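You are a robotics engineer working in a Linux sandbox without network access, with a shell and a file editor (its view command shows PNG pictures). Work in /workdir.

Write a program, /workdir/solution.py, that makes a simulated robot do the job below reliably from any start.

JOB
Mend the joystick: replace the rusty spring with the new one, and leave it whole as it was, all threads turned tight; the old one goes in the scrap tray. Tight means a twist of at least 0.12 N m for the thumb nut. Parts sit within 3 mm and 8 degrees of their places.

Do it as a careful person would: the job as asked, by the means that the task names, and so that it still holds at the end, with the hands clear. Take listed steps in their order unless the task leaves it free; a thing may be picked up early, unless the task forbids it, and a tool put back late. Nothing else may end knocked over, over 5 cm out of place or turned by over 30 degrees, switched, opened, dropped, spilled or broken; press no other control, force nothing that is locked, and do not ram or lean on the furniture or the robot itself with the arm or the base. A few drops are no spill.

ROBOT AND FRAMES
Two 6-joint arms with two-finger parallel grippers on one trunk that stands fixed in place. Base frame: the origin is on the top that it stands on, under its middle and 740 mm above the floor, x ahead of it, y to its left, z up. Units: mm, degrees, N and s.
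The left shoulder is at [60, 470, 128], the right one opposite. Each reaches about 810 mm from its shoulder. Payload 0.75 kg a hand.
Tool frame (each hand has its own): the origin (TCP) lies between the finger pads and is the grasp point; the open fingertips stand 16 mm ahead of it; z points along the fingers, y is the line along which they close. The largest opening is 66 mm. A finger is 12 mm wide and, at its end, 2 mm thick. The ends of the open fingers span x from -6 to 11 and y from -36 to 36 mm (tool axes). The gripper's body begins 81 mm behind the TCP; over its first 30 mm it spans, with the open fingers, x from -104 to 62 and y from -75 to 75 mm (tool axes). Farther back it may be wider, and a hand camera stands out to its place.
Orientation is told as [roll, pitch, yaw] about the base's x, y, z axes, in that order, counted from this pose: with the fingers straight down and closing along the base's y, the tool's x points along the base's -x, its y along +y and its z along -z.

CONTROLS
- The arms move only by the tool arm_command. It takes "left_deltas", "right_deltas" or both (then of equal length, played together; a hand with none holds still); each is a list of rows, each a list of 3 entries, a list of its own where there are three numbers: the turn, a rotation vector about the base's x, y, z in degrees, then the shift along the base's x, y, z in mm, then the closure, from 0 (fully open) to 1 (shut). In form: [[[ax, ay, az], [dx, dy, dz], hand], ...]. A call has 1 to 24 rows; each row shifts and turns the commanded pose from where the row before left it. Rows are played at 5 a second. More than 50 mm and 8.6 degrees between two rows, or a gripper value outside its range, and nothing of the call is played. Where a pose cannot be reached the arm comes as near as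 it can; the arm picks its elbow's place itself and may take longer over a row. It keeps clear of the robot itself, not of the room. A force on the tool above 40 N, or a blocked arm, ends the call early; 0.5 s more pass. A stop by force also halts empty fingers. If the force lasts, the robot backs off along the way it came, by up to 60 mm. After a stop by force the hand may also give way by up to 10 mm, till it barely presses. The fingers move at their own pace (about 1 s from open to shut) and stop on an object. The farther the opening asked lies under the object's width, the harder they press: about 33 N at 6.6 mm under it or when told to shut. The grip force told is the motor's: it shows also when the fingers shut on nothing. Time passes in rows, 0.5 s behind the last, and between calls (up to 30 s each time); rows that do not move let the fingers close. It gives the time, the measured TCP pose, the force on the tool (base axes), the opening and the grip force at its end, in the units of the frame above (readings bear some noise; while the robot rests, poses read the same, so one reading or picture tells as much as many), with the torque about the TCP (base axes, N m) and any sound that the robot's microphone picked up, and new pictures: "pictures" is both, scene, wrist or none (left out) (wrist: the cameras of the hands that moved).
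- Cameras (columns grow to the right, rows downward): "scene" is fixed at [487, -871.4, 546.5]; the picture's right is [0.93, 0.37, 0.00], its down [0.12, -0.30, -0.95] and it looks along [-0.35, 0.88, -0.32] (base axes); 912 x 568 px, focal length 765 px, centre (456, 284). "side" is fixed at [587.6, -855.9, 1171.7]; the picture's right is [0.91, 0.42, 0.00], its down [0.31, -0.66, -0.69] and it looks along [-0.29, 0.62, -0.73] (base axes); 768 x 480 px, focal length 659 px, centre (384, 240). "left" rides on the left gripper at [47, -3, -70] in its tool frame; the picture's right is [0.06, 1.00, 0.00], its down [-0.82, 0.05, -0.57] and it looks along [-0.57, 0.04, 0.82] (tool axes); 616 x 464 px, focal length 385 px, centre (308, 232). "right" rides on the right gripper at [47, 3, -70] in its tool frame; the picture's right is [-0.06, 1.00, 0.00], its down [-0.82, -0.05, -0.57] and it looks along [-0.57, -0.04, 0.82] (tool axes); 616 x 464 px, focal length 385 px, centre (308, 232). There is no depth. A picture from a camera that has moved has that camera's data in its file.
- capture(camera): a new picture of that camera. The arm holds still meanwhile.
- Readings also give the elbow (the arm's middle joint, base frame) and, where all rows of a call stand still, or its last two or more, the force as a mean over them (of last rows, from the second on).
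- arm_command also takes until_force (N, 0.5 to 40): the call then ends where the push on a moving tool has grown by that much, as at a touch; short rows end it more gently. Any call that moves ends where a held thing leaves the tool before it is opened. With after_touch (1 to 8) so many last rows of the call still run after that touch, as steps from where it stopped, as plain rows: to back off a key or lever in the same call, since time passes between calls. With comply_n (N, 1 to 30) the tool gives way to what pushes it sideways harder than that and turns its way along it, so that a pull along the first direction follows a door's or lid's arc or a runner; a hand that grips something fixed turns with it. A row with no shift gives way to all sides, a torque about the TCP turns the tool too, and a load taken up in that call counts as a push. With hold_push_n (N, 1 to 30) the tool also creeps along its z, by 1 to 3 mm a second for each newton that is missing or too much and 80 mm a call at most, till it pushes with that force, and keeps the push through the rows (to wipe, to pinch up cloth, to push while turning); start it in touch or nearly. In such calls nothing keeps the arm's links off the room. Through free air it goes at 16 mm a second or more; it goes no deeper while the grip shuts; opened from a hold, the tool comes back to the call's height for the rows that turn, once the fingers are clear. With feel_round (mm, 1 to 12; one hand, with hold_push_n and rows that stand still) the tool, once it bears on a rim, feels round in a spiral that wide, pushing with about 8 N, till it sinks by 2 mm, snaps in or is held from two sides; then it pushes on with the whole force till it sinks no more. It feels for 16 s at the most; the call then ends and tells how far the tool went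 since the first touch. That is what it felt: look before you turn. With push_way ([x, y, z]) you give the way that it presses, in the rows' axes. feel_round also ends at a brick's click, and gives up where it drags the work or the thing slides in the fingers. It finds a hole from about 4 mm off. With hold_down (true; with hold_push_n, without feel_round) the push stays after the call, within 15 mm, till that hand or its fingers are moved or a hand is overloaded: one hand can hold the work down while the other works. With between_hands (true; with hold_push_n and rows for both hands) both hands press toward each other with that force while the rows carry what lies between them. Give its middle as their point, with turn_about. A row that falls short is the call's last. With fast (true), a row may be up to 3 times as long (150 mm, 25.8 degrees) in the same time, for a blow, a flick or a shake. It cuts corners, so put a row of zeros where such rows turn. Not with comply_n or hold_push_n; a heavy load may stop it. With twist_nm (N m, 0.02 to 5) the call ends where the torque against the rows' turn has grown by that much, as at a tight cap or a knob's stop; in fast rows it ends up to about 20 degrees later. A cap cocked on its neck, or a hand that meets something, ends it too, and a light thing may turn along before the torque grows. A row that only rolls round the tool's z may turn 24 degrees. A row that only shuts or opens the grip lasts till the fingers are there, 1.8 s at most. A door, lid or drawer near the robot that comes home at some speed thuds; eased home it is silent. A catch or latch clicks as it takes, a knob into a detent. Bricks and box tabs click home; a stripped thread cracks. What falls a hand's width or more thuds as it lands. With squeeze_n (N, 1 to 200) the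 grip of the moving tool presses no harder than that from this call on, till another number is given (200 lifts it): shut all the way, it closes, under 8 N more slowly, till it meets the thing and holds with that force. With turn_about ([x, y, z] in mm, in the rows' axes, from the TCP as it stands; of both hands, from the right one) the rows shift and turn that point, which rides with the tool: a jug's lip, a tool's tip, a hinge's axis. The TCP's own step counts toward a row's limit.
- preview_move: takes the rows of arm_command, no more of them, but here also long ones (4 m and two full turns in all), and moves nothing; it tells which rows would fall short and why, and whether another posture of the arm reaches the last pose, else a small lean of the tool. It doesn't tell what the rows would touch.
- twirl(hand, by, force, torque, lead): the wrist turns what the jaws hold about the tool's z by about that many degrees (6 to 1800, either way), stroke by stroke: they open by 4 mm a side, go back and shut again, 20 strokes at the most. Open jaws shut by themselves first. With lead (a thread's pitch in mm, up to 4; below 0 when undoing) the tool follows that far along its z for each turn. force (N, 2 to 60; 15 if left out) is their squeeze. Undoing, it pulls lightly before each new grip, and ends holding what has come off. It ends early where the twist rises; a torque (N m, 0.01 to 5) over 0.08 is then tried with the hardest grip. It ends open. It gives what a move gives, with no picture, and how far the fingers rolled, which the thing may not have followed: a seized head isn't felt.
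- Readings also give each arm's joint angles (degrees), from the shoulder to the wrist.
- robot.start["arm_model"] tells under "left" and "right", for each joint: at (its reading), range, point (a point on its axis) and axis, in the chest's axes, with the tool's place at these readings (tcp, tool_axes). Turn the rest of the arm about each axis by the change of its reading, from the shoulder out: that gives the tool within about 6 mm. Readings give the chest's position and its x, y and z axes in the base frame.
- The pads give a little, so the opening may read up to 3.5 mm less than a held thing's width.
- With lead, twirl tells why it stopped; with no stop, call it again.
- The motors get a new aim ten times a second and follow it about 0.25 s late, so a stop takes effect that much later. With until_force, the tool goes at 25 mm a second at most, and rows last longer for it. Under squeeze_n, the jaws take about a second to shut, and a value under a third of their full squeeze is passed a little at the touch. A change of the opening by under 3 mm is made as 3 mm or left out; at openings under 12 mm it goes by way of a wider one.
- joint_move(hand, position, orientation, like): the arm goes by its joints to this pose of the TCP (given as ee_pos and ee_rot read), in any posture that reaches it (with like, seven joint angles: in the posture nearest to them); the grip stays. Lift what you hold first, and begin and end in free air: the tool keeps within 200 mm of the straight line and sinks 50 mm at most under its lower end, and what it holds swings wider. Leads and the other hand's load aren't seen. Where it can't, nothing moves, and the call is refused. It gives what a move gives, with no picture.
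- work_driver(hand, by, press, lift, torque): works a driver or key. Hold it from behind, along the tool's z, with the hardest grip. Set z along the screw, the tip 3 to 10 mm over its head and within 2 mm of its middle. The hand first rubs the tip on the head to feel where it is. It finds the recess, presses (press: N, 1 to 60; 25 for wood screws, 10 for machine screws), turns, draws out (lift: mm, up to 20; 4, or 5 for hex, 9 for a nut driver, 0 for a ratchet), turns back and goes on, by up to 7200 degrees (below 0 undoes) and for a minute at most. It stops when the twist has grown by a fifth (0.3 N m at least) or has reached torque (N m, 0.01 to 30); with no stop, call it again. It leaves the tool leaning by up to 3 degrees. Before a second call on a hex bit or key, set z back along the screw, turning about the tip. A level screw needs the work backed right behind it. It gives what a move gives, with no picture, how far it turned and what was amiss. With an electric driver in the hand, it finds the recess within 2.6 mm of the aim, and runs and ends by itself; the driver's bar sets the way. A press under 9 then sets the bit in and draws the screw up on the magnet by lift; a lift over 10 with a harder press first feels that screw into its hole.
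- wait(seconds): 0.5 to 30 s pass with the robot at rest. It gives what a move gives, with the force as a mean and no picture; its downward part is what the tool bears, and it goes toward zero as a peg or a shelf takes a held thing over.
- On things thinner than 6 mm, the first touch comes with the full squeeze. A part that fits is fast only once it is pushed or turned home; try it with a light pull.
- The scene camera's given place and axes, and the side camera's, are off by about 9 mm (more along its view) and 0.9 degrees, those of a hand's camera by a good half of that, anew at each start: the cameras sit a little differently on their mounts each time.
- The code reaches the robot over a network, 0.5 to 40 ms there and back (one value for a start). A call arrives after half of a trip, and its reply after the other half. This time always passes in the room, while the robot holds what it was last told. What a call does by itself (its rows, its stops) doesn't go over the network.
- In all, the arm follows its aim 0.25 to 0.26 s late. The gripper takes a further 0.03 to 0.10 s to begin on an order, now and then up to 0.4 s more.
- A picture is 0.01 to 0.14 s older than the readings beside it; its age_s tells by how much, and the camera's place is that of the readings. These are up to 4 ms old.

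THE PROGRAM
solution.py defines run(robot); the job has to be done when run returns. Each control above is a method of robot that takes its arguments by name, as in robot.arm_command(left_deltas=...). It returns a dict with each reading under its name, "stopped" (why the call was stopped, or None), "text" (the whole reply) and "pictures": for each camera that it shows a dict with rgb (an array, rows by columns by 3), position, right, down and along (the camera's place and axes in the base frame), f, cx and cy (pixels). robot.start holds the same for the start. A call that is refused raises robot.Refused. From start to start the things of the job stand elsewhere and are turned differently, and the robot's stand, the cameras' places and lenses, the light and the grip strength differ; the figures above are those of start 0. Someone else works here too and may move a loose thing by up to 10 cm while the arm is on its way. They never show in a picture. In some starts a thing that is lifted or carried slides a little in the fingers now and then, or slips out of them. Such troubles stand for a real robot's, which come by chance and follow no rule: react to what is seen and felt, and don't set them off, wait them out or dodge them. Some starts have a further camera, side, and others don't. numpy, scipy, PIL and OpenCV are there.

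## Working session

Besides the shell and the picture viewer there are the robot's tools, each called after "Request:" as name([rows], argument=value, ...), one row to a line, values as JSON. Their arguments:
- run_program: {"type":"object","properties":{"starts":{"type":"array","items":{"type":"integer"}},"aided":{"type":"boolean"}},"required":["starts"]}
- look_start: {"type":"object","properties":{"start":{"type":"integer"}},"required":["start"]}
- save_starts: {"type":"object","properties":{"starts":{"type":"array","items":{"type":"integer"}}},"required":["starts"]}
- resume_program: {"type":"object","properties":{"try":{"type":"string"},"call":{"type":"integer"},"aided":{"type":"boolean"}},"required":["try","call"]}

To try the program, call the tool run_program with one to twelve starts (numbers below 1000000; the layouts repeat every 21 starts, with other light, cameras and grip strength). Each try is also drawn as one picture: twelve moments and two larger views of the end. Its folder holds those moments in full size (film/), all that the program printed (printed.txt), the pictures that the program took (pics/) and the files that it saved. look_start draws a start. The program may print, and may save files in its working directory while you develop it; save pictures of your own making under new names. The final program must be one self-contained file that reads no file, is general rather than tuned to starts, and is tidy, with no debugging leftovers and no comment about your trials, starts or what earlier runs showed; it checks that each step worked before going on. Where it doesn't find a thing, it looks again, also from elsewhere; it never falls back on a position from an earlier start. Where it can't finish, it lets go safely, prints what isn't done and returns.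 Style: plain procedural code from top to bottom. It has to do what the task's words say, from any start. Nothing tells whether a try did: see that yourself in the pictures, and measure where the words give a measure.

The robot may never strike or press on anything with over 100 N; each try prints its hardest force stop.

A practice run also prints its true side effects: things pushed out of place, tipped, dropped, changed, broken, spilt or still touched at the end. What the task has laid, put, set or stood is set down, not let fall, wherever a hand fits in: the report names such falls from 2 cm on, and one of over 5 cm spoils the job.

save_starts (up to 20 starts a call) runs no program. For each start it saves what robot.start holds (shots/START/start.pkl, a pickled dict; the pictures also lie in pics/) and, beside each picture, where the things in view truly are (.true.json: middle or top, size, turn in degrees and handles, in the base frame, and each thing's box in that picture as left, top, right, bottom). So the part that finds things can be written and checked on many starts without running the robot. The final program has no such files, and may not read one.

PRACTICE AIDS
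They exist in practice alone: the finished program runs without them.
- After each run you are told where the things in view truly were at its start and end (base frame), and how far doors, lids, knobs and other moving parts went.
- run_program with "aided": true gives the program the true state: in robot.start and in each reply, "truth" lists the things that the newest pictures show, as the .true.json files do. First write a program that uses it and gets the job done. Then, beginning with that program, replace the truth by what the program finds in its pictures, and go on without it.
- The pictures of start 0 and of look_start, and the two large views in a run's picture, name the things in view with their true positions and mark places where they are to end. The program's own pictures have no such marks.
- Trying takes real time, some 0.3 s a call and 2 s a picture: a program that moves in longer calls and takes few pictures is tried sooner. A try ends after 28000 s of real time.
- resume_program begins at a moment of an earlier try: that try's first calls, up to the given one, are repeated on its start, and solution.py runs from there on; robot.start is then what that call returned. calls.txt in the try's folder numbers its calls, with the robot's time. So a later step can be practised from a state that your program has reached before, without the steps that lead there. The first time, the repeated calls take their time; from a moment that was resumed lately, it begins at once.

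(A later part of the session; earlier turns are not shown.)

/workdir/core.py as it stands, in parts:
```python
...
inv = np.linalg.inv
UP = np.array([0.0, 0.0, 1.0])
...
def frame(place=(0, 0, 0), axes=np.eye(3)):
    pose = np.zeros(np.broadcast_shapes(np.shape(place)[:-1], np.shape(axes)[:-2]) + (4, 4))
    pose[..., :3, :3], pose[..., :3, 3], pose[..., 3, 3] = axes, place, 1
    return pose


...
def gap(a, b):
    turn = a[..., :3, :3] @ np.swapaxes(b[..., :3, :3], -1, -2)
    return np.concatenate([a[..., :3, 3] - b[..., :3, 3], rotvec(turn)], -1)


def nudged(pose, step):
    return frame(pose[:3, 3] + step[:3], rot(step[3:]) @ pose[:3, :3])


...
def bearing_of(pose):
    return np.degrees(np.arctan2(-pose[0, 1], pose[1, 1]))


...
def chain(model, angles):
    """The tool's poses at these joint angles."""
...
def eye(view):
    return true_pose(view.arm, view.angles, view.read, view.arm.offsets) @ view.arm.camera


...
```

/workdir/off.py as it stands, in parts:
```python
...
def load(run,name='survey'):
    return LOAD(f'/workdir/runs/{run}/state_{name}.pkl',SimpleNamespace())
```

```bash
cd /workdir && cat task.py dbg.py body.py off.py; ls old tmp | head -100
```

```text
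# ---------------------------------------------------------------- the survey

def off_shoulder(arm, place, turn):
    """The bearing from place to the arm's shoulder, turned by so much toward the robot's front."""
    x, y = arm.shoulder[:2] - place[:2]
    return np.degrees(np.arctan2(y, x)) - turn * np.sign(arm.shoulder[1])


def overlook(arm, x, y, turn=50):
    """A high pose over the arm's own half of the table, with the camera looking straight down."""
    place = np.array([x, y * np.sign(arm.shoulder[1]), 370.0])
    return frame(place, attitude(off_shoulder(arm, place, turn), 35))


def watching(point, bearing, lean, height):
    """The tool's pose at that height from which the camera looks at point."""
    gaze = attitude(bearing, lean) @ GAZE
    return frame(point + gaze * (height - point[2]) / gaze[2], attitude(bearing, lean))


def go_home(job, arm):
    if not travel(job, arm, overlook(arm, 300, 420)):
        raise Trouble('the %s arm has no clear way back' % arm.hand)


def look_around(job, arm, stations):
    views = [look(arm) for x, y, turn in stations if travel(job, arm, overlook(arm, x, y, turn))]
    job.views += views
    return views


def sight_joystick(job, arm, poses, height):
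    """Look at the joystick from these poses and calibrate the arm by what is seen."""
    for turn, lean in poses:
        place = job.places['joystick'][:3, 3]
        if not travel(job, arm, watching(place + 140 * UP, off_shoulder(arm, place, turn), lean, height)):
            SAY(arm, 'no way', turn, lean, height)
            continue
        view = look(arm)
        job.views.append(view)
        yaws = (-6, 6) if len(arm.sightings) < 2 else (0,)
        pose, quality = match(view, stick_shape(job.stacked), job.places['joystick'], finger_shade(view),
                              [30, 30, 30, 4, 4, 4], 70 if len(arm.sightings) < 3 else 25, yaws)
        SAY(arm, 'sight q %.2f' % quality, gap(raised(pose, 0) @ frame(200 * UP), raised(job.places['joystick'], 200)))
        if quality > 0.5:
            arm.sightings.append((view, inv(eye(view)) @ pose))
            calibrate(job, arm, arm is job.lead)


def survey(job):
    stations = [(300, 420, 80), (420, 220, 80), (200, 280, 50), (20, 260, 30), (130, 80, 60), (330, 10, 30)]
    for arm in job.arms:
        views = look_around(job, arm, stations)
        fits = [find_camera(view) for view in views]
        SAY(arm, 'camera', [(round(q, 2), gap(c, arm.told_camera)[:3].round(1).tolist()) for c, q in fits])
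        arm.camera = arm.finger_camera = max(fits, key=lambda fit: fit[1])[0]
        go_home(job, arm)
    blue = lambda r, g, b: (b - r > 0.45) & (g - r > 0.15) & (b > np.log(60))
    quality, pose, view = find_by_colour(job.views, 'joystick', stick_shape(job.stacked), blue, 212, 700)
    job.places['joystick'] = upright(carry(pose, 150 * UP) * [1, 1, 0], bearing_of(pose))
    job.lead = min(job.arms, key=lambda arm: np.linalg.norm(arm.shoulder - pose[:3, 3]))
    job.arms.sort(key=lambda arm: arm is not job.lead)
    for arm in job.arms:
        sight_joystick(job, arm, [(35, 52), (80, 35), (110, 0), (150, -15), (180, -5), (-150, -20), (-35, 52)], 345)
        go_home(job, arm)
        SAY(arm, 'offsets', arm.offsets, 'cam', gap(arm.camera, arm.finger_camera), 'J', job.places['joystick'][:3, 3], bearing_of(job.places['joystick']))

import pickle
np.set_printoptions(linewidth=200, suppress=True, precision=1)
DBG = SimpleNamespace(calls=[], n=0, pics=0, draws=0, save=True)
import sys, os
OUT = sys.stdout if os.getcwd() == '/workdir' and 'robot_link' not in sys.argv[0] else open('log.txt', 'w')
def LOG(arm, reply):
    DBG.calls.append(dict(hand=arm.hand, pose=arm.pose, aim=getattr(arm, 'aim', None), **{k: v for k, v in reply.items() if k not in ('pictures', 'arm_model', 'truth')}))
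    if reply.get('stopped') or 'heard' in reply.get('text', ''):
        SAY(arm, '!!', (reply.get('stopped') or '')[:100], [l for l in reply['text'].split('\n') if l.startswith('heard')], arm.pose[:3, 3], arm.force)
def PIC(arm, view):
    view.number = DBG.pics; DBG.pics += 1
def DRAW(view, shape, pose, hidden):
    if not DBG.save: return
    im = view.rgb[:, :, ::-1].copy()
    for p in contours(view, [carry(pose, c) for c in shape], hidden)[1]: im[int(p[1] + .5), int(p[0] + .5)] = (0, 0, 255)
    cv2.imwrite('o%03d_%03d.png' % (view.number, DBG.draws), im); DBG.draws += 1
def SAY(arm, *a):
    print('[%s c%d v%d t%.0f]' % (arm.hand[0], getattr(arm.robot, 'n', 0), DBG.pics - 1, arm.reply['time_s']), *a, file=OUT, flush=True)
def DUMP():
    pickle.dump(DBG.calls, open('log.pkl', 'wb'))
class Counted:
    def __init__(s, robot): s.r = robot; s.n = 0; s.start = robot.start; s.Refused = robot.Refused
    def __getattr__(s, name):
        f = getattr(s.r, name)
        def g(*a, **k):
            r = f(*a, **k); s.n += 1
            return r
        return g
def SAVE(name, job):
    robot = job.arms[0].robot
    for a in job.arms: a.robot = None
    keep = [v.image for v in job.views]
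    for v in job.views: v.image = None
    pickle.dump((robot.n, DBG.pics, job), open('state_%s.pkl' % name, 'wb'))
    for v, i in zip(job.views, keep): v.image = i
    for a in job.arms: a.robot = robot
    print('CHECKPOINT', name, 'call', robot.n, file=OUT)
def LOAD(path, robot):
    robot.n, DBG.pics, job = pickle.load(open(path, 'rb'))
    for a in job.arms: a.robot = robot
    for v in job.views: v.image = contrast(v.rgb)
    return job
def run(robot):
    robot = Counted(robot)
    job = SimpleNamespace(arms=[make_arm(robot, hand) for hand in ('left', 'right')], places={}, views=[], table_green={},
                          stacked=['old spring'] + ORDER, clutter=np.zeros(GRID.shape[:3]))
    try: survey(job)
    finally: SAVE('survey', job); DUMP()
import json,glob,pickle,time
for f in ('core','plan','see','task','dbg'): exec(open(f'/workdir/{f}.py').read())
LOG=lambda *a:None
DBG.save=False
def arms_of(s):
    rb=SimpleNamespace(start=pickle.load(open(f'/workdir/shots/{s}/start.pkl','rb')))
    return [make_arm(rb,h) for h in('left','right')]
def load(run,name='survey'):
    return LOAD(f'/workdir/runs/{run}/state_{name}.pkl',SimpleNamespace())
old:
body.py
common.py
core.py
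plan.py

tmp:
a.png
b.png
c6.png
c8.png
f1.py
f2.py
f3.py
h.py
lay.py
m.png
m0.png
m1.png
m2.png
p1.py
p2.py
post.py
shape.pkl
t5.py
t6.py
```

```bash
cd /workdir && cat old/body.py; cat old/common.py; cat tmp/p2.py; cat lay.py; for s in 0 3 5; do cat runs/029_start$s/log.txt | cut -c1-220; done
```

```text
def overlay(v, shapes):
    im = cv2.resize(v.rgb[:, :, ::-1], None, fx=2, fy=2, interpolation=cv2.INTER_CUBIC)
    for shape, pose, hidden in shapes:
        for p in contours(v, [carry(pose, c) for c in shape], hidden)[1]: cv2.circle(im, tuple(((p + .5) * 2).astype(int)), 1, (0, 0, 255), -1)
    cv2.imwrite('o%03d.png' % (len(DBG.views) - 1), im)
def see(L, name, pose, spread, reach=0, v=None):
    v = v or look(L); shape = PARTS[name].shape; hid = finger_shade(L, v); eye = L.pose @ L.camera
    p0 = inv(eye) @ pose
    p = slide_onto(v, shape, p0, hid, reach) if reach else p0
    p, q, _ = track(v, shape, p, hid, spread, (7, 5, 3, 2, 2), p0)
    overlay(v, [(shape, p, hid)])
    print('  see', name, 'q %.2f' % q, gap(eye @ p, pose))
    return eye @ p, v
def resight(job, L, name=None):
    v = look(L); hid = finger_shade(L, v); eye = L.pose @ L.camera; extra = []
    if name:
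        P, _ = see(L, name, L.pose @ L.held, [2, 2, 2, 1, 1, 2], v=v); L.held = inv(L.pose) @ P
        extra = [(PARTS[name].shape, inv(eye) @ P, hid)]
        hid = shade(v, [carry(inv(eye) @ P, PARTS[name].hull)], 5, hid)
    shape = [c - STUD * UP for c in joystick_shape(job.stacked)]
    p0 = inv(eye) @ raised(job.joystick, STUD)
    p, q, _ = track(v, shape, p0, hid, [4, 4, 1, .15, .15, 2], (7, 5, 3, 2, 2))
    overlay(v, extra + [(shape, p, hid)])
    J = eye @ p
    print('  resight q %.2f' % q, gap(J, raised(job.joystick, STUD)))
    job.joystick = upright([J[0, 3], J[1, 3], 0], np.degrees(np.arctan2(J[1, 0], J[0, 0])))
def travel(job, L, target, **o):
    path = route(job, L, L.pose, target, hand_balls(L.width))
    if path is None:
        print('no route', L.pose[:3, 3], target[:3, 3], room(job, L, np.array([L.pose, target]), hand_balls(L.width)), posture(L.model, np.array([L.pose, target]))[0]); raise SystemError
    return follow(L, path, **o)
def pick(job, L, name, b):
    P = job.loose[name]; gs = table_grasps(job, L, name, [PARTS[name].lean]); G = grasp(name, b - bearing_of(P)) if not PARTS[name].keyed else grasp(name, 90); print('grasp', name, bearing_of(P @ G), gs and gs[0][1])
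    t = P @ G; jaws(L, 66)
    travel(job, L, raised(t, 50), rest=3)
    P, _ = see(L, name, P, [15, 15, 1, .5, .5, 5 if PARTS[name].keyed else .01], 50)
    P = upright([P[0, 3], P[1, 3], 0], np.degrees(np.arctan2(P[1, 0], P[0, 0])))
    settle(L, raised(P @ G, 20)); print(settle(L, P @ G, pace=6, within=1.5)); jaws(L, 0); st(L, name)
    L.held = inv(L.pose) @ P; L.held[1, 3] = 0
    move(L, raised(L.pose, 20), pace=8, rest=3)
    P, _ = see(L, name, L.pose @ L.held, [2, 2, 1, 1, 1, 3 if PARTS[name].keyed else .01], 15); L.held = inv(L.pose) @ P
    del job.loose[name]
def goal(job, L, name, z, b):
    P = raised(job.joystick, z)
    if not PARTS[name].keyed:
        P = upright(P[:3, 3], b - bearing_of(inv(L.held)))
    return P @ inv(L.held)
def where(job, L):
    return gap(L.pose @ L.held, job.joystick)
_room = room
def room(job, arm, poses, balls, skip=()):
    return _room(job, arm, poses, balls, list(skip) + ['cup', 'collar', 'old spring'])
def main(robot):
    job, L = LOAD('/workdir/runs/023_start1/state_tight6.pkl', robot)
    jaws(L, 40); move(L, raised(L.pose, 50)); job.stacked.append('nut')
    v = look(L); pose, q, _ = sight_joystick(job, L, v, 30); J = L.pose @ L.camera @ pose @ frame([0, 0, 230]); job.joystick = upright([J[0, 3], J[1, 3], 0], bearing_of(J))
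    name = 'cap'
    pick(job, L, name, 0)
    g = lambda z: goal(job, L, name, z, 0)
    travel(job, L, g(290)); move(L, g(255), rest=3); resight(job, L, name)
    print(settle(L, g(250), within=0.8), where(job, L))
    SAVE('cap_over', robot, job, L)
    for z in (245, 241, 237, 236, 235, 234):
        move(L, g(z), pace=4, rest=2); st(L, 'z %d %s' % (z, where(job, L))); tr(L, 'cap', 'base')
    look(L)
    jaws(L, 40); move(L, raised(L.pose, 25), rest=2); look(L); tr(L, 'cap', 'base')
    jaws(L, 0); settle(L, frame(job.joystick[:3, 3] + [0, 0, 275], attitude(0)))
    command(L, [np.zeros(6)] * 15, hold_push_n=25); st(L, 'push'); extra(L); tr(L, 'cap', 'base')
    move(L, raised(L.pose, 25), rest=2); st(L, 'off'); tr(L, 'cap', 'base')

def st(L, tag):
    SAY(L, tag, 'p', L.pose[:3, 3], 'F', L.force, 'T', L.reply[L.hand + '_ft_torque'], 'w', L.width, (L.reply['stopped'] or '')[:60], [l for l in L.reply['text'].split('\n') if l.startswith('heard')] or '')
def extra(L):
    print('   ', [l for l in L.reply['text'].split('\n') if not l.startswith(('left_', 'right_', 'chest', 'time_s', 'truth', 'left joints'))])
class Counted:
    def __init__(s, robot): s.r = robot; s.n = 0; s.start = robot.start; s.Refused = robot.Refused
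    def __getattr__(s, name):
        f = getattr(s.r, name)
        def g(*a, **k):
            r = f(*a, **k); s.n += 1
            return r
        return g
def SAVE(name, robot, job, *arms):
    for a in arms: a.robot = None
    pickle.dump((robot.n, job, arms), open('state_%s.pkl' % name, 'wb'))
    for a in arms: a.robot = robot
    print('CHECKPOINT', name, 'call', robot.n)
def LOAD(path, robot):
    robot.n, job, arms = pickle.load(open(path, 'rb'))
    for a in arms: a.robot = robot
    return (job,) + tuple(arms)
def run(robot):
    try: main(Counted(robot))
    finally: DUMP()
def tr(L, *names):
    p = L.robot.arm_command(**{L.hand + '_deltas': [[[0, 0, 0], [0, 0, 0], L.closure]]}, pictures='scene')
    t = p.get('truth'); t = t['things'] if isinstance(t, dict) else t
    print('    truth', [(x['name'], x.get('centre'), x['yaw'], x.get('tilt')) for x in t if any(n in x['name'] for n in names)])
def calib(robot, J):
    L = make_arm(robot, 'left')
    job = SimpleNamespace(joystick=J, parts=list(STACK))
    def at(p, b, lean=0): return frame(job.joystick[:3, 3] + p, attitude(b, lean))
    for i, (p, b, l) in enumerate([([0, 0, 320], -60, 0), ([0, 0, 320], 0, 0), ([40, 0, 280], 0, 45), ([0, 0, 320], 70, 0), ([0, 60, 290], 90, 55), ([0, 70, 200], 90, 60), ([0, 60, 300], 90, 50)]):
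        move(L, at(p, b, l), rest=3)
        v = look(L)
        if i == 0: print('fingers', find_camera(L, v), gap(L.camera, L.told_camera))
        pose, q, _ = sight_joystick(job, L, v, 50 if i < 3 else 20)
        before = gap(L.pose @ L.camera @ pose @ frame([0, 0, 200]), job.joystick @ frame([0, 0, 200]))
        L.sightings.append((v, pose)); res = calibrate(job, L)
    print(i, 'q %.2f' % q, before, 'offs', L.offsets, 'J', gap(job.joystick, J), 'cam', gap(L.camera, L.finger_camera))
    return L, job, at
exec(open('/workdir/lay.py').read())
ims=[]
for s in range(21):
    t0=time.time()
    job,tall=world(s)
    rb=SimpleNamespace(start=pickle.load(open(f'/workdir/shots/{s}/start.pkl','rb'))); L=make_arm(rb,'left'); R=make_arm(rb,'right')
    im=np.where(tall,150,255).astype(np.uint8)
    for b in known_blocks(job): im[beside(b,GRID)<0]=90
    im=cv2.resize(cv2.cvtColor(im,cv2.COLOR_GRAY2BGR),None,fx=1.6,fy=1.6,interpolation=0)
    P=lambda p:(int((p[1]+720)/2.5),int((p[0]+320)/2.5))
    def mark(pose,tool,r,col):
        cv2.circle(im,P(pose[:2,3]),int(r/2.5),col,1); cv2.line(im,P(pose[:2,3]),P(carry(tool,[-108,0,-98])),col,1)
    g=table_grasps(job,L,'new spring',[LEAN]); keep=[]; msg=''
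    if g:
        tool=job.loose['new spring']@g[0][0]; b=hand_balls(52); keep=np.c_[carry(tool,b[:,:3]),b[:,3]]; mark(job.loose['new spring'],tool,15,(255,0,0)); msg+='new %.0f@%.0f '%(g[0][1],bearing_of(tool))
    else: msg+='new NONE '
    for name in ORDER[::-1]+['old spring']:
        g=stick_grasps(job,L,name)
        if not g: msg+=name+' NOGRASP '; continue
        hold=g[0][0]; top=raised(job.joystick,262)@hold
        msg+='%s %.0f@%.0f'%(name[:4],g[0][1],bearing_of(top)); job.stacked.remove(name)
        if name=='old spring':
            ok=[(room(job,L,column(upright(job.tray[:3,3]+[x,y,4],a)@hold,70),hand_balls(52)).min()) for a in range(0,360,30) for x in(-15,15) for y in(-25,25)]
            msg+=' tray %.0f'%max(ok); break
        for k,p in enumerate(parking_spots(job,L,name,hold,keep)[:30]):
            r=route(job,L,top,raised(p@hold,20),hand_balls(40))
            if r is not None: break
        else: msg+=' NOSPOT '; continue
        msg+='>%d/%.0f '%(k,room(job,L,p@hold,hand_balls(opening(name))))
        job.loose[name]=p; mark(p,p@hold,PARTS[name].width/2,(0,0,255) if PARTS[name].lean else (0,160,0))
    g=table_grasps(job,L,'new spring',[LEAN]); msg+=' new %s'%(g and round(g[0][1]))
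    print(s,msg,'%.0fs'%(time.time()-t0))
    im=np.ascontiguousarray(im[60:330,130:530]); cv2.putText(im,str(s),(5,15),0,0.5,(0,0,0)); ims.append(im)
ims+=[ims[0]*0]*4
cv2.imwrite('/workdir/tmp/m.png',np.vstack([np.hstack(ims[i:i+5]) for i in range(0,25,5)]))
import json,glob,pickle,time
exec(open('/workdir/core.py').read()); exec(open('/workdir/plan.py').read())
np.set_printoptions(linewidth=200, suppress=True, precision=1)
LOG=lambda *a:None
def truth(s):
    th={}
    for n in (s%21,s%21+21):
        for f in glob.glob(f'/workdir/shots/{n}/pics/*.true.json'):
            t=json.load(open(f)); t=t['things'] if isinstance(t,dict) else t
            for x in t: th[x['name']]=x
    P=lambda n:upright(th[n]['centre'][:2]+[0],th[n]['yaw'])
    B=s%21 in(0,9)
    J=upright(th['hand rest']['centre'][:2]+[0],th['hand rest']['yaw']) if 'hand rest' in th else upright([150,100,0],90 if B else -90)
    tray=upright([220,400,0],90) if B else upright(J[:3,3]+[-70,-300,0],-90)
    leaf=P('joystick leaflet') if 'joystick leaflet' in th else upright([-150,-100,0],90)
    return SimpleNamespace(J=J,tray=tray,leaf=leaf,spring=P('new spring'),B=B)
def world(s):
    t=truth(s)
    tall=beside(block(t.leaf,1,1,(215,102)),GRID)<0
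    tall|=(GRID[...,0]>355) if t.B else (GRID[...,0]<t.J[0,3]-235)
    away=cv2.distanceTransform((~tall).astype(np.uint8),cv2.DIST_L2,5)*CELL
    return SimpleNamespace(joystick=t.J,tray=t.tray,stacked=['old spring']+ORDER,loose={'new spring':t.spring},clutter=[(away,275)]),tall
[l c20 v5 t26] camera [(np.float64(0.95), [1.5, -0.9, 7.6]), (np.float64(0.96), [1.4, -1.0, 7.9]), (np.float64(0.99), [1.5, -0.9, 7.8]), (np.float64(0.87), [1.4, -1.0, 7.6]), (np.float64(0.98), [1.4, -1.0, 7.8]), (np.flo
[r c43 v11 t59] camera [(np.float64(0.71), [1.5, -0.4, -4.2]), (np.float64(0.79), [1.4, -0.3, -3.7]), (np.float64(0.71), [1.3, -0.3, -3.6]), (np.float64(0.71), [1.4, -0.3, -3.7]), (np.float64(0.76), [1.4, -0.3, -3.7]), (
[l c46 v11 t33] colour joystick [160.8  97.5   0. ] q 0.41 [182.7 108.8  -4.4] 92.44538056775139
[r c46 v11 t66] colour joystick [147.   72.8   0. ] q 0.96 [146.9  82.4 -11.6] 88.43356127498893
[l c50 v12 t73] sight q 0.95 [ 11.7  21.9 -25.8   4.7  -4.6   1.1]
[l c54 v13 t78] sight q 0.98 [-2.  -3.1 -1.  -0.3 -2.2  0.5]
[l c57 v14 t82] sight q 0.92 [ 1.2 -0.6  0.2 -0.6  0.6  0. ]
[l c60 v15 t86] sight q 0.88 [-0.9 -1.5 -0.8 -0.1  0.9  0.2]
[l c63 v16 t90] sight q 0.82 [ 1.9  0.  -0.2 -0.1 -0.2  0. ]
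[l c66 v17 t94] sight q 0.82 [-1.9 -0.4 -3.7  0.4 -0.2  0. ]
[l c71 v18 t102] sight q 0.94 [-1.  -0.5  1.9 -0.   0.8 -0.1]
[l c78 v18 t121] offsets [-0.   0.1 -0.5  6.7  0.8 -0.5] cam [ 2.6 -0.2 -0.7 -0.4 -0.2  0.1] J [133.9  89.5   0. ] 87.52380837887837
[r c82 v19 t127] sight q 0.99 [10.9  4.9 -5.6 -1.6  2.5  1.7]
[r c82 v19 t127] no way 80 35 345
[r c82 v19 t127] no way 110 0 345
[r c87 v20 t136] sight q 0.98 [17.5 -0.3  2.3 -0.1 -0.6  3.1]
[r c90 v21 t139] sight q 0.90 [-3.6  6.6 -0.7 -0.3 -0.   4.1]
[r c93 v22 t143] sight q 0.80 [-3.9  9.7 -2.1 -0.3  0.1  4. ]
[r c98 v23 t152] sight q 0.98 [ 0.2 12.7  1.5  0.2  0.   4. ]
[r c105 v23 t170] offsets [ 1.8 -0.1 -0.1  0.2 -0.7 -2.6] cam [ 1.9 -0.5 -2.2 -0.6 -0.3 -0.2] J [133.9  89.5   0. ] 87.52380837887837
CHECKPOINT survey call 105
[l c20 v5 t26] camera [(np.float64(0.92), [2.4, -5.0, 2.3]), (np.float64(0.91), [2.2, -5.2, 2.5]), (np.float64(0.91), [2.3, -5.2, 2.3]), (np.float64(0.81), [2.2, -5.1, 2.5]), (np.float64(0.94), [2.2, -5.2, 2.5]), (np.flo
[r c43 v11 t59] camera [(np.float64(0.9), [-5.6, 1.9, 8.5]), (np.float64(0.99), [-5.6, 2.0, 8.7]), (np.float64(1.0), [-5.6, 1.9, 8.6]), (np.float64(0.98), [-5.6, 1.8, 8.6]), (np.float64(0.96), [-5.7, 1.9, 8.7]), (np.floa
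[l c46 v11 t33] colour joystick [ 85.8 149.2   0. ] q 0.92 [ 87.  135.3  -1.1] -92.47432229617463
[l c50 v12 t72] sight q 0.91 [11.3  3.1  2.6 -2.3 -0.5  1.5]
[l c53 v13 t76] sight q 0.97 [ 1.8  1.6 -0.9  0.2  0.  -0.1]
[l c56 v14 t81] sight q 0.90 [ 2.4  1.  -4.2  0.9 -0.3 -0. ]
[l c59 v15 t85] sight q 0.86 [-0.5 -2.2 -2.4 -0.2 -0.3 -0.1]
[l c62 v16 t89] sight q 0.89 [ 2.4 -3.9  2.4 -0.5 -0.7  0.1]
[l c65 v17 t93] sight q 0.82 [-0.9  0.3  0.4  0.4 -0.   0.1]
[l c70 v18 t102] sight q 0.94 [-1.   0.7  1.2 -0.4 -0.4  0.2]
[l c77 v18 t120] offsets [-0.   0.4 -1.2 -2.   1.4  3.1] cam [ 0.7  0.1 -1.4  0.8  0.4 -0.2] J [102.7 150.1   0. ] -88.83369060657485
[r c82 v19 t128] sight q 0.93 [-3.8 -9.2  4.3 -1.6  3.  -2.3]
[r c82 v19 t128] no way 80 35 345
[r c82 v19 t128] no way 110 0 345
[r c82 v19 t128] no way 150 -15 345
[r c87 v20 t138] sight q 0.87 [-0.9  2.6  2.   0.8  0.4 -0.6]
[r c90 v21 t142] sight q 0.89 [-2.  -1.2 -1.2  0.3  0.2 -0.3]
[r c90 v21 t142] no way -35 52 345
[r c95 v21 t154] offsets [ 0.7  1.2 -1.3 -1.1 -0.5 -3. ] cam [ 0.2 -0.  -0.9  0.1  0.4 -0.2] J [102.7 150.1   0. ] -88.83369060657485
CHECKPOINT survey call 95
[l c20 v5 t26] camera [(np.float64(0.96), [1.1, 0.3, 0.6]), (np.float64(1.0), [1.1, 0.1, 0.6]), (np.float64(0.93), [1.1, 0.3, 0.8]), (np.float64(0.96), [1.1, 0.1, 0.7]), (np.float64(1.0), [1.0, 0.1, 0.7]), (np.float64(0.
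[r c43 v11 t59] camera [(np.float64(0.96), [2.0, 0.4, -3.8]), (np.float64(1.0), [2.0, 0.5, -3.7]), (np.float64(0.99), [2.1, 0.4, -3.7]), (np.float64(0.97), [2.1, 0.5, -3.8]), (np.float64(0.97), [2.0, 0.5, -3.6]), (np.flo
[l c46 v11 t33] colour joystick [147.4  60.9   0. ] q 0.90 [134.2  61.8   2.5] 91.00486342140128
[l c50 v12 t72] sight q 0.82 [ 1.9 -6.3  4.8 -0.   3.8 -0. ]
[l c53 v13 t77] sight q 0.81 [ 3.2  1.2  2.5 -0.1  0.1 -0.3]
[l c56 v14 t81] sight q 0.92 [ 1.5 -1.3 -0.3 -0.3 -0.1 -0. ]
[l c59 v15 t85] sight q 0.89 [ 1.3 -3.   0.5 -0.3 -0.   0.2]
[l c62 v16 t89] sight q 0.90 [-1.7  0.2 -0.1 -0.3  0.2  0. ]
[l c65 v17 t92] sight q 0.74 [-1.6 -1.8 -3.   0.1 -0.1  0.2]
[l c70 v18 t102] sight q 0.91 [-1.  -0.5  1.6  0.   0.3  0.1]
[l c77 v18 t120] offsets [-0.   0.8 -0.7 -2.4 -0.8 -2. ] cam [ 1.6  0.4 -1.4  0.2  0.4  0.2] J [160.6  50.9   0. ] 90.59974792802643
[r c81 v19 t126] sight q 0.53 [-14.8   0.3   0.1  -0.9   0.4  -3. ]
[r c81 v19 t126] no way 80 35 345
[r c81 v19 t126] no way 110 0 345
[r c86 v20 t135] sight q 0.83 [ 6.3 -3.2 -4.5  0.4  1.3 -4.2]
[r c89 v21 t138] sight q 0.87 [ 1.7  2.7  1.6  0.8 -0.3 -2.8]
[r c92 v22 t142] sight q 0.81 [ 2.3 -0.3  0.3  0.1  0.1 -2.1]
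[r c97 v23 t151] sight q 0.82 [-2.1 -0.8  2.   1.   0.5 -2.1]
[r c104 v23 t169] offsets [-1.3  0.4 -0.3  0.1  0.5 -3.9] cam [ 0.8  0.  -1.   0.1  0.1 -0.2] J [160.6  50.9   0. ] 90.59974792802643
CHECKPOINT survey call 104
```

View /workdir/start0/pics/000_scene.png

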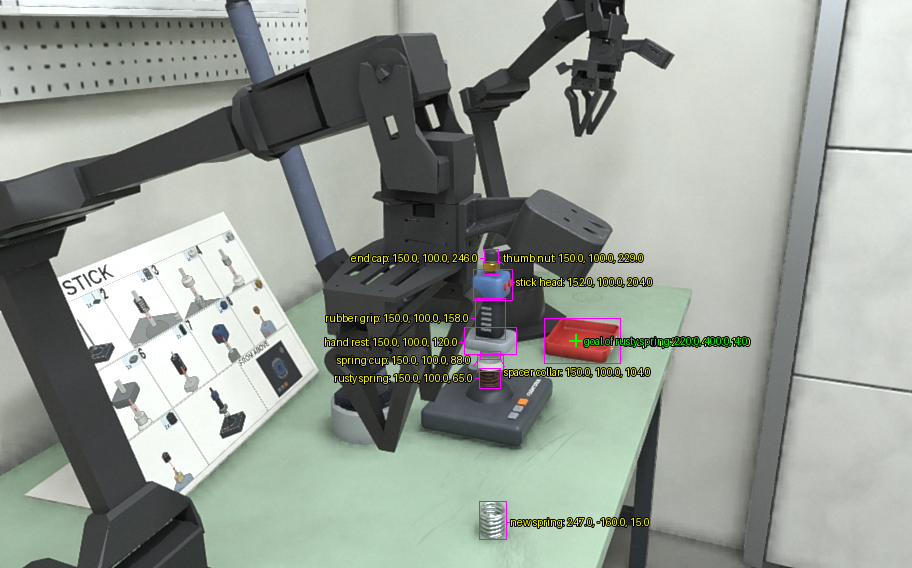

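```bash
cd /workdir && cat > tmp/c1.py <<'EOF'
exec(open('/workdir/off.py').read())
def calibrate2(job, sag=False):
    start, lift = job.places['joystick'], frame(200 * UP)
    shifted = lambda x: nudged(start, np.r_[x[:2], 0, 0, 0, x[2]]) @ lift
    data = []
    for arm in job.arms:
        angles = np.array([v.angles for v, s in arm.sightings]); bias = inv(chain(arm.model, angles)) @ np.array([v.read for v, s in arm.sightings])
        data.append((arm, angles, bias, np.array([s for v, s in arm.sightings]) @ lift))
    def misses(x):
        out = []
        for (arm, angles, bias, seen), own in zip(data, x[3:].reshape(-1, 12)):
            pose = chain(arm.model, angles + own[:6]) @ bias @ nudged(arm.finger_camera, own[6:]) @ seen
            out.append((gap(pose, shifted(x)) / [0.7, 0.7, 0.7, 0.25, 0.25, 0.25]).ravel())
        for (arm, angles, bias, seen), own in zip(data, x[3:].reshape(-1, 12)):
            out += [own[:6] / 2.0, gap(nudged(arm.finger_camera, own[6:]) @ inv(arm.finger_camera), np.eye(4)) / [1, 1, 1, 0.4, 0.4, 0.6]]
        return np.concatenate(out)
    fit = least_squares(misses, np.zeros(27), loss='soft_l1', max_nfev=25)
    n = sum(len(a.sightings) for a in job.arms)
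    print(fit.fun[:6*n].reshape(-1, 6) * [0.7, 0.7, 0.7, 0.25, 0.25, 0.25])
    print(fit.x[3:].reshape(-1,12)); J = shifted(fit.x); print('J', J[:3,3], bearing_of(J))
for r in ('029_start0','029_start3','029_start5'):
    job = load(r); t=time.time(); calibrate2(job); print(time.time()-t)
EOF
python3 tmp/c1.py
```

```text
[[ 0.2  0.4  0.4  0.3 -0.1 -0. ]
 [ 0.2  0.3  0.7  0.1 -0.1 -0. ]
 [ 0.6 -0.3  0.1  0.3  0.3  0.1]
 [-0.2 -0.7 -1.1  0.1  0.5  0.2]
 [ 0.3 -0.1 -0.5 -0.1  0.1  0. ]
 [-1.5 -1.6 -2.   0.1 -0.   0.1]
 [-0.3 -0.4  1.3  0.2  0.6 -0. ]
 [-0.1 -0.   1.5 -0.1  0.1 -0.2]
 [ 1.1  0.2 -0.7 -0.2 -0.2  0.1]
 [ 0.1  0.4  0.  -0.1 -0.1  0. ]
 [-1.8  1.3 -0.5  0.   0.  -0.3]
 [-0.  -0.   1.2 -0.3 -0.1  0. ]]
[[-2.8 -0.  -0.2  6.7  0.7 -0.7  3.   0.1 -1.6 -0.4 -0.2  0. ]
 [-0.2 -0.7  1.   0.3 -1.  -2.9  2.7 -0.6 -4.1 -0.5 -0.2 -0.2]]
J [152.1  95.1 200. ] 90.1560292383003
0.29217004776000977
[[ 0.3 -0.1  1.4 -0.  -0.1 -0.1]
 [-0.3  0.1  0.2  0.1 -0.3 -0. ]
 [ 0.3  0.4 -2.2 -0.1 -0.2 -0. ]
 [ 0.1 -0.5 -2.4 -0.2 -0.2 -0.1]
 [ 0.1 -0.6 -0.4  0.  -0.1 -0. ]
 [-0.  -0.3  0.4  0.1 -0.1  0.1]
 [-0.4  0.7  0.7 -0.2 -0.4  0.1]
 [ 0.   0.  -0.   0.1  0.   0.3]
 [ 0.5  0.2  0.1  0.1  0.1 -0.3]
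 [-0.5 -0.1 -0.4  0.2  0.2 -0. ]]
[[ 0.2  0.3 -1.1 -2.   1.4  3.2  0.7  0.2 -1.6  0.8  0.4 -0.2]
 [ 0.8  1.2 -1.3 -1.1 -0.5 -3.2  0.2 -0.  -1.   0.2  0.4 -0.2]]
J [101.8 150.2 200. ] -89.00810001946422
0.23134541511535645
[[ 0.7  0.4  1.1 -0.   0.1 -0. ]
 [ 0.3  0.9 -0.1  0.   0.  -0.2]
 [-0.2 -0.  -1.3  0.   0.  -0.1]
 [ 0.3 -1.3 -0.3 -0.1 -0.   0.1]
 [-0.   0.5 -0.  -0.3  0.1 -0. ]
 [-0.6 -1.2 -1.9 -0.1 -0.   0.1]
 [-0.5 -0.1  1.3  0.   0.3  0. ]
 [ 0.1  0.  -0.7  0.1 -2.1  0.3]
 [ 1.1  1.  -1.6 -0.1  0.2 -0.2]
 [-0.1 -0.2 -0.1  0.2  0.  -0.1]
 [-0.1 -0.3 -0.   0.3  0.1  0.1]
 [-0.6 -0.2  1.4  0.3  0.3 -0.1]]
[[ 0.9  0.8 -0.7 -2.4 -0.8 -2.1  1.6  0.3 -1.5  0.1  0.4  0.1]
 [-0.6  0.1  0.2  0.1  0.4 -4.   1.3  0.1 -2.1  0.1  0.1 -0.2]]
J [153.6  49.3 200. ] 89.63237931269765
0.28071141242980957
```

```bash
cd /workdir && cat > tmp/c1.py <<'EOF'
exec(open('/workdir/off.py').read())
def calibrate2(job, depth_sd, cam_sd, scale):
    start, lift = job.places['joystick'], frame(200 * UP)
    shifted = lambda x: nudged(start, np.r_[x[:2], 0, 0, 0, x[2]]) @ lift
    data = []
    for arm in job.arms:
        angles = np.array([v.angles for v, s in arm.sightings]); bias = inv(chain(arm.model, angles)) @ np.array([v.read for v, s in arm.sightings])
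        data.append((arm, angles, bias, np.array([s for v, s in arm.sightings]) @ lift))
    def misses(x):
        out = []
        for (arm, angles, bias, seen), own in zip(data, x[4:].reshape(-1, 12)):
            seen = seen.copy(); seen[:, :3, 3] *= 1 + x[3] / 100
            pose = inv(chain(arm.model, angles + own[:6]) @ bias @ nudged(arm.finger_camera, own[6:])) @ shifted(x)
            out.append((gap(seen, pose) / [0.7, 0.7, depth_sd, 0.25, 0.25, 0.25]).ravel())
        for (arm, angles, bias, seen), own in zip(data, x[4:].reshape(-1, 12)):
            out += [own[:6] / 2.0, gap(nudged(arm.finger_camera, own[6:]) @ inv(arm.finger_camera), np.eye(4)) / [cam_sd, cam_sd, cam_sd, 0.4, 0.4, 0.6]]
        return np.concatenate(out + [[x[3] / scale]])
    fit = least_squares(misses, np.zeros(28), loss='soft_l1', max_nfev=25)
    n = sum(len(a.sightings) for a in job.arms)
    res = fit.fun[:6*n].reshape(-1, 6) * [0.7, 0.7, depth_sd, 0.25, 0.25, 0.25]
    print('rms', np.sqrt((res**2).mean(0)).round(2).tolist(), 'mean z', res[:,2].mean().round(2), 'scale', fit.x[3].round(2), 'cost', fit.cost.round(1))
    print(fit.x[4:].reshape(-1,12)); J = shifted(fit.x); print('J', J[:3,3], bearing_of(J))
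    return res
for r in ('029_start0','029_start3','029_start5'):
    job = load(r)
    for a in ((0.7,1,1e-3),(0.7,1,3),(2,0.5,3)):
        res=calibrate2(job,*a)
    print(np.c_[res,[np.linalg.norm((s@frame(200*UP))[:3,3]) for a in job.arms for v,s in a.sightings]])
EOF
python3 tmp/c1.py
```

```text
rms [0.56, 0.32, 1.32, 0.27, 0.13, 0.15] mean z 0.44 scale -0.0 cost 37.0
[[-2.9 -0.1 -0.1  6.7  0.7 -0.7  3.   0.3 -1.9 -0.5 -0.2  0.1]
 [-0.1 -0.7  1.   0.3 -1.  -2.9  2.5 -0.6 -3.9 -0.5 -0.2 -0.2]]
J [152.1  95.7 200. ] 90.11020099900828
rms [0.39, 0.41, 0.39, 0.27, 0.11, 0.13] mean z -0.01 scale -1.63 cost 18.7
[[-2.8 -0.1  0.   6.7  0.7 -0.7  0.3  0.5  1.1 -0.4 -0.2  0.1]
 [-0.  -0.6  0.7  0.2 -0.9 -2.7 -0.4 -0.6  0.2 -0.5 -0.2 -0.1]]
J [151.1  96.  200. ] 90.07342569273578
rms [0.41, 0.43, 0.7, 0.26, 0.13, 0.13] mean z -0.08 scale -1.44 cost 17.6
[[-2.7 -0.3  0.2  6.7  0.6 -0.6  0.3  0.   0.3 -0.5 -0.2  0.1]
 [ 0.  -0.5  0.6  0.2 -0.9 -2.8  0.  -0.7  0.1 -0.5 -0.3 -0.1]]
J [150.9  96.6 200. ] 90.12031025975233
[[  0.2   0.2  -0.3  -0.2   0.   -0.1 254.8]
 [ -0.2   0.4  -1.1  -0.1   0.1   0.  224.4]
 [ -0.7   1.2  -0.4   0.4   0.2   0.1 285.9]
 [ -0.2  -0.5   0.3   0.5  -0.   -0.3 365. ]
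 [  0.4  -0.1   0.1  -0.   -0.1  -0.1 306.5]
 [ -0.9  -0.2   1.8   0.1   0.1  -0.  408.6]
 [  0.3  -0.   -0.7  -0.5   0.3   0.1 236.7]
 [  0.1  -0.3  -0.5  -0.   -0.    0.1 252.4]
 [ -0.2  -0.2  -0.   -0.    0.   -0.2 378.7]
 [ -0.3   0.2   0.4  -0.   -0.   -0.1 318.5]
 [  0.4  -0.   -0.1  -0.   -0.1   0.1 426.2]
 [ -0.2  -0.2  -0.5  -0.1   0.1  -0.  252.5]]
rms [0.26, 0.43, 1.01, 0.27, 0.07, 0.15] mean z 0.22 scale -0.0 cost 21.8
[[ 0.2  0.3 -1.1 -2.1  1.4  3.2  0.6  0.1 -1.8  0.8  0.4 -0.2]
 [ 0.8  1.2 -1.3 -1.1 -0.5 -3.2  0.2 -0.1 -0.9  0.1  0.4 -0.2]]
J [101.6 150.4 200. ] -89.01217812678567
rms [0.15, 0.42, 0.84, 0.28, 0.07, 0.14] mean z 0.1 scale -0.69 cost 18.5
[[ 0.3  0.2 -1.  -2.1  1.3  3.2 -0.4  0.1 -0.7  0.8  0.5 -0.2]
 [ 0.9  1.3 -1.3 -1.1 -0.6 -3.1 -0.7 -0.2 -0.2  0.1  0.4 -0.2]]
J [101.2 151.  200. ] -89.038155872147
rms [0.17, 0.41, 0.94, 0.26, 0.09, 0.14] mean z 0.1 scale -0.73 cost 14.6
[[ 0.2  0.2 -1.  -2.1  1.3  3.2 -0.6  0.5 -0.6  0.8  0.5 -0.2]
 [ 0.9  1.4 -1.5 -1.2 -0.6 -3.1 -0.5 -0.1 -0.3  0.1  0.4 -0.2]]
J [101.4 151.1 200. ] -89.03589312265677
[[ -0.   -0.2  -1.   -0.   -0.1   0.1 237.8]
 [  0.1   0.1  -0.3  -0.3  -0.1   0.  232.4]
 [  0.3  -0.4   1.6  -0.2  -0.1  -0.  294. ]
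 [  0.   -0.9   1.7  -0.3  -0.1   0.1 370.1]
 [  0.4   0.3   0.6   0.    0.1   0.1 310.5]
 [  0.1   0.6  -0.2   0.2   0.1  -0.  410.4]
 [ -0.1   0.2  -0.7   0.5  -0.1  -0.1 243.2]
 [ -0.    0.1   0.5   0.1  -0.1  -0.3 220.6]
 [  0.2   0.1  -0.2  -0.2  -0.1   0.3 295.7]
 [ -0.   -0.4  -1.   -0.3   0.1   0.1 399.8]]
rms [0.3, 0.35, 1.31, 0.23, 0.55, 0.28] mean z 0.38 scale -0.0 cost 35.3
[[ 1.   0.7 -0.6 -2.4 -0.8 -2.1  1.4  0.4 -1.5  0.1  0.4  0.1]
 [-0.6  0.1  0.2  0.1  0.4 -4.   0.5  0.3 -1.9  0.1  0.3 -0.2]]
J [153.2  49.8 200. ] 89.61294341746095
rms [0.3, 0.44, 0.91, 0.24, 0.51, 0.3] mean z -0.01 scale -0.86 cost 30.3
[[ 1.1  0.7 -0.6 -2.4 -0.8 -2.1  0.1  0.4  0.   0.2  0.4  0.1]
 [-0.4  0.1  0.1  0.1  0.4 -3.8 -0.7  0.6 -0.1  0.1  0.2 -0.2]]
J [152.1  49.7 200. ] 89.52751623280024
rms [0.27, 0.38, 1.06, 0.24, 0.55, 0.31] mean z 0.1 scale -0.7 cost 24.3
[[ 1.   0.6 -0.6 -2.4 -0.8 -2.1 -0.1  0.3 -0.2  0.1  0.5  0.1]
 [-0.5  0.2 -0.   0.1  0.5 -3.9 -0.3  0.2 -0.2  0.1  0.2 -0.2]]
J [152.6  50.  200. ] 89.61075628302612
[[ -0.3   0.5  -1.    0.1   0.1   0.  239.1]
 [  0.5   0.7  -0.    0.1   0.    0.2 226.8]
 [ -0.1  -0.4   0.8   0.1  -0.    0.1 292. ]
 [ -0.3   0.6   1.    0.    0.   -0.1 371.3]
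 [  0.1  -0.2  -0.4  -0.2  -0.2  -0.1 311.3]
 [ -0.3  -0.3   2.   -0.    0.1  -0.1 414.6]
 [  0.3   0.1  -0.9  -0.2   0.2  -0.1 244.6]
 [  0.2   0.3   0.9  -0.7   1.8  -1.  247.8]
 [ -0.1  -0.3   1.4   0.2  -0.    0.2 376.1]
 [  0.1  -0.2  -0.2  -0.2   0.1   0.1 314.5]
 [ -0.1  -0.3  -1.1  -0.2   0.1  -0.1 415.7]
 [ -0.4   0.2  -1.3   0.1  -0.5   0.2 247.4]]
```

```bash
cd /workdir && cat > tmp/c1.py <<'EOF'
exec(open('/workdir/off.py').read())
def calibrate2(job, mode, depth_sd=1.5, cam_sd=0.7):
    start, lift = job.places['joystick'], frame(200 * UP)
    shifted = lambda x: nudged(start, np.r_[x[:2], 0, 0, 0, x[2]]) @ lift
    data = []
    for arm in job.arms:
        angles = np.array([v.angles for v, s in arm.sightings]); bias = inv(chain(arm.model, angles)) @ np.array([v.read for v, s in arm.sightings])
        data.append((arm, angles, bias, np.array([s for v, s in arm.sightings]) @ lift))
    def misses(x):
        out = []
        for (arm, angles, bias, seen), own in zip(data, x[3:].reshape(-1, 13)):
            seen = seen.copy(); seen[:, :3, 3] *= 1 + own[12] / 100 * np.array([mode,mode,1])
            pose = inv(chain(arm.model, angles + own[:6]) @ bias @ nudged(arm.finger_camera, own[6:12])) @ shifted(x)
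            out.append((gap(seen, pose) / [0.7, 0.7, depth_sd, 0.25, 0.25, 0.25]).ravel())
        for (arm, angles, bias, seen), own in zip(data, x[3:].reshape(-1, 13)):
            out += [own[:6] / 2.0, gap(nudged(arm.finger_camera, own[6:12]) @ inv(arm.finger_camera), np.eye(4)) / [cam_sd, cam_sd, cam_sd, 0.4, 0.4, 0.6], [own[12]/2]]
        return np.concatenate(out)
    fit = least_squares(misses, np.zeros(29), loss='soft_l1', max_nfev=25)
    n = sum(len(a.sightings) for a in job.arms)
    res = fit.fun[:6*n].reshape(-1, 6) * [0.7, 0.7, depth_sd, 0.25, 0.25, 0.25]
    print(mode, 'rms', np.sqrt((res**2).mean(0)).round(2).tolist(), 'cost', fit.cost.round(1))
    print(fit.x[3:].reshape(-1,13)); J = shifted(fit.x); print('J', J[:3,3], bearing_of(J))
    return res
for r in ('029_start0','029_start3','029_start5'):
    job = load(r); print([a.sightings[0][0].k for a in job.arms])
    for a in (0,1): res=calibrate2(job,a)
for s in range(8):
    p=pickle.load(open(f'/workdir/shots/{s}/start.pkl','rb'))['pictures']; print([(p[h]['f'],p[h]['cx'],p[h]['cy']) for h in('left','right')])
EOF
python3 tmp/c1.py
```

```text
[array([385.3, 307.5, 231.5]), array([385.3, 307.5, 231.5])]
0 rms [0.44, 0.44, 0.55, 0.26, 0.12, 0.15] cost 18.8
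[[-2.8 -0.3  0.3  6.7  0.6 -0.7  0.5  0.4  0.5 -0.5 -0.1  0.1 -1.6]
 [-0.  -0.5  0.8  0.2 -1.  -2.8  0.  -0.7 -0.1 -0.5 -0.2 -0.2 -1.5]]
J [151.2  96.6 200. ] 90.11383520806878
1 rms [0.4, 0.42, 0.62, 0.26, 0.12, 0.13] cost 17.9
[[-2.8 -0.3  0.2  6.7  0.6 -0.7  0.4  0.3  0.5 -0.4 -0.2  0.1 -1.5]
 [-0.  -0.5  0.6  0.2 -0.9 -2.8 -0.1 -0.7 -0.  -0.5 -0.2 -0.2 -1.4]]
J [151.   96.5 200. ] 90.10353563742127
[array([385.3, 307.5, 231.5]), array([385.3, 307.5, 231.5])]
0 rms [0.16, 0.38, 0.77, 0.26, 0.08, 0.15] cost 14.6
[[ 0.2  0.1 -0.8 -2.1  1.3  3.2 -0.7  0.3 -0.6  0.8  0.5 -0.2 -1. ]
 [ 0.9  1.4 -1.5 -1.2 -0.6 -3.  -0.4 -0.1 -0.3  0.1  0.4 -0.2 -0.4]]
J [101.3 151.4 200. ] -89.03884016730001
1 rms [0.14, 0.38, 0.79, 0.27, 0.08, 0.15] cost 14.7
[[ 0.2  0.1 -0.9 -2.1  1.3  3.2 -0.7  0.4 -0.6  0.8  0.5 -0.2 -1. ]
 [ 0.9  1.4 -1.5 -1.2 -0.5 -3.  -0.4 -0.  -0.4  0.1  0.4 -0.2 -0.3]]
J [101.2 151.6 200. ] -89.04981725830987
[array([385.3, 307.5, 231.5]), array([385.3, 307.5, 231.5])]
0 rms [0.26, 0.35, 0.91, 0.24, 0.54, 0.29] cost 24.0
[[ 1.   0.6 -0.5 -2.4 -0.8 -2.1 -0.2  0.5  0.1  0.2  0.4  0.1 -1. ]
 [-0.5  0.2  0.1  0.1  0.4 -3.9 -0.4  0.3 -0.3  0.1  0.2 -0.2 -0.7]]
J [152.6  50.1 200. ] 89.60023055763114
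1 rms [0.25, 0.36, 0.99, 0.24, 0.55, 0.31] cost 24.9
[[ 1.   0.6 -0.5 -2.4 -0.8 -2.1 -0.2  0.4 -0.   0.2  0.4  0.1 -0.9]
 [-0.5  0.2 -0.1  0.1  0.5 -3.9 -0.3  0.3 -0.3  0.1  0.2 -0.2 -0.5]]
J [152.6  50.4 200. ] 89.60400550834616
[(385.3, 308.0, 232.0), (385.3, 308.0, 232.0)]
[(385.3, 308.0, 232.0), (385.3, 308.0, 232.0)]
[(385.3, 308.0, 232.0), (385.3, 308.0, 232.0)]
[(385.3, 308.0, 232.0), (385.3, 308.0, 232.0)]
[(385.3, 308.0, 232.0), (385.3, 308.0, 232.0)]
[(385.3, 308.0, 232.0), (385.3, 308.0, 232.0)]
[(385.3, 308.0, 232.0), (385.3, 308.0, 232.0)]
[(385.3, 308.0, 232.0), (385.3, 308.0, 232.0)]
```

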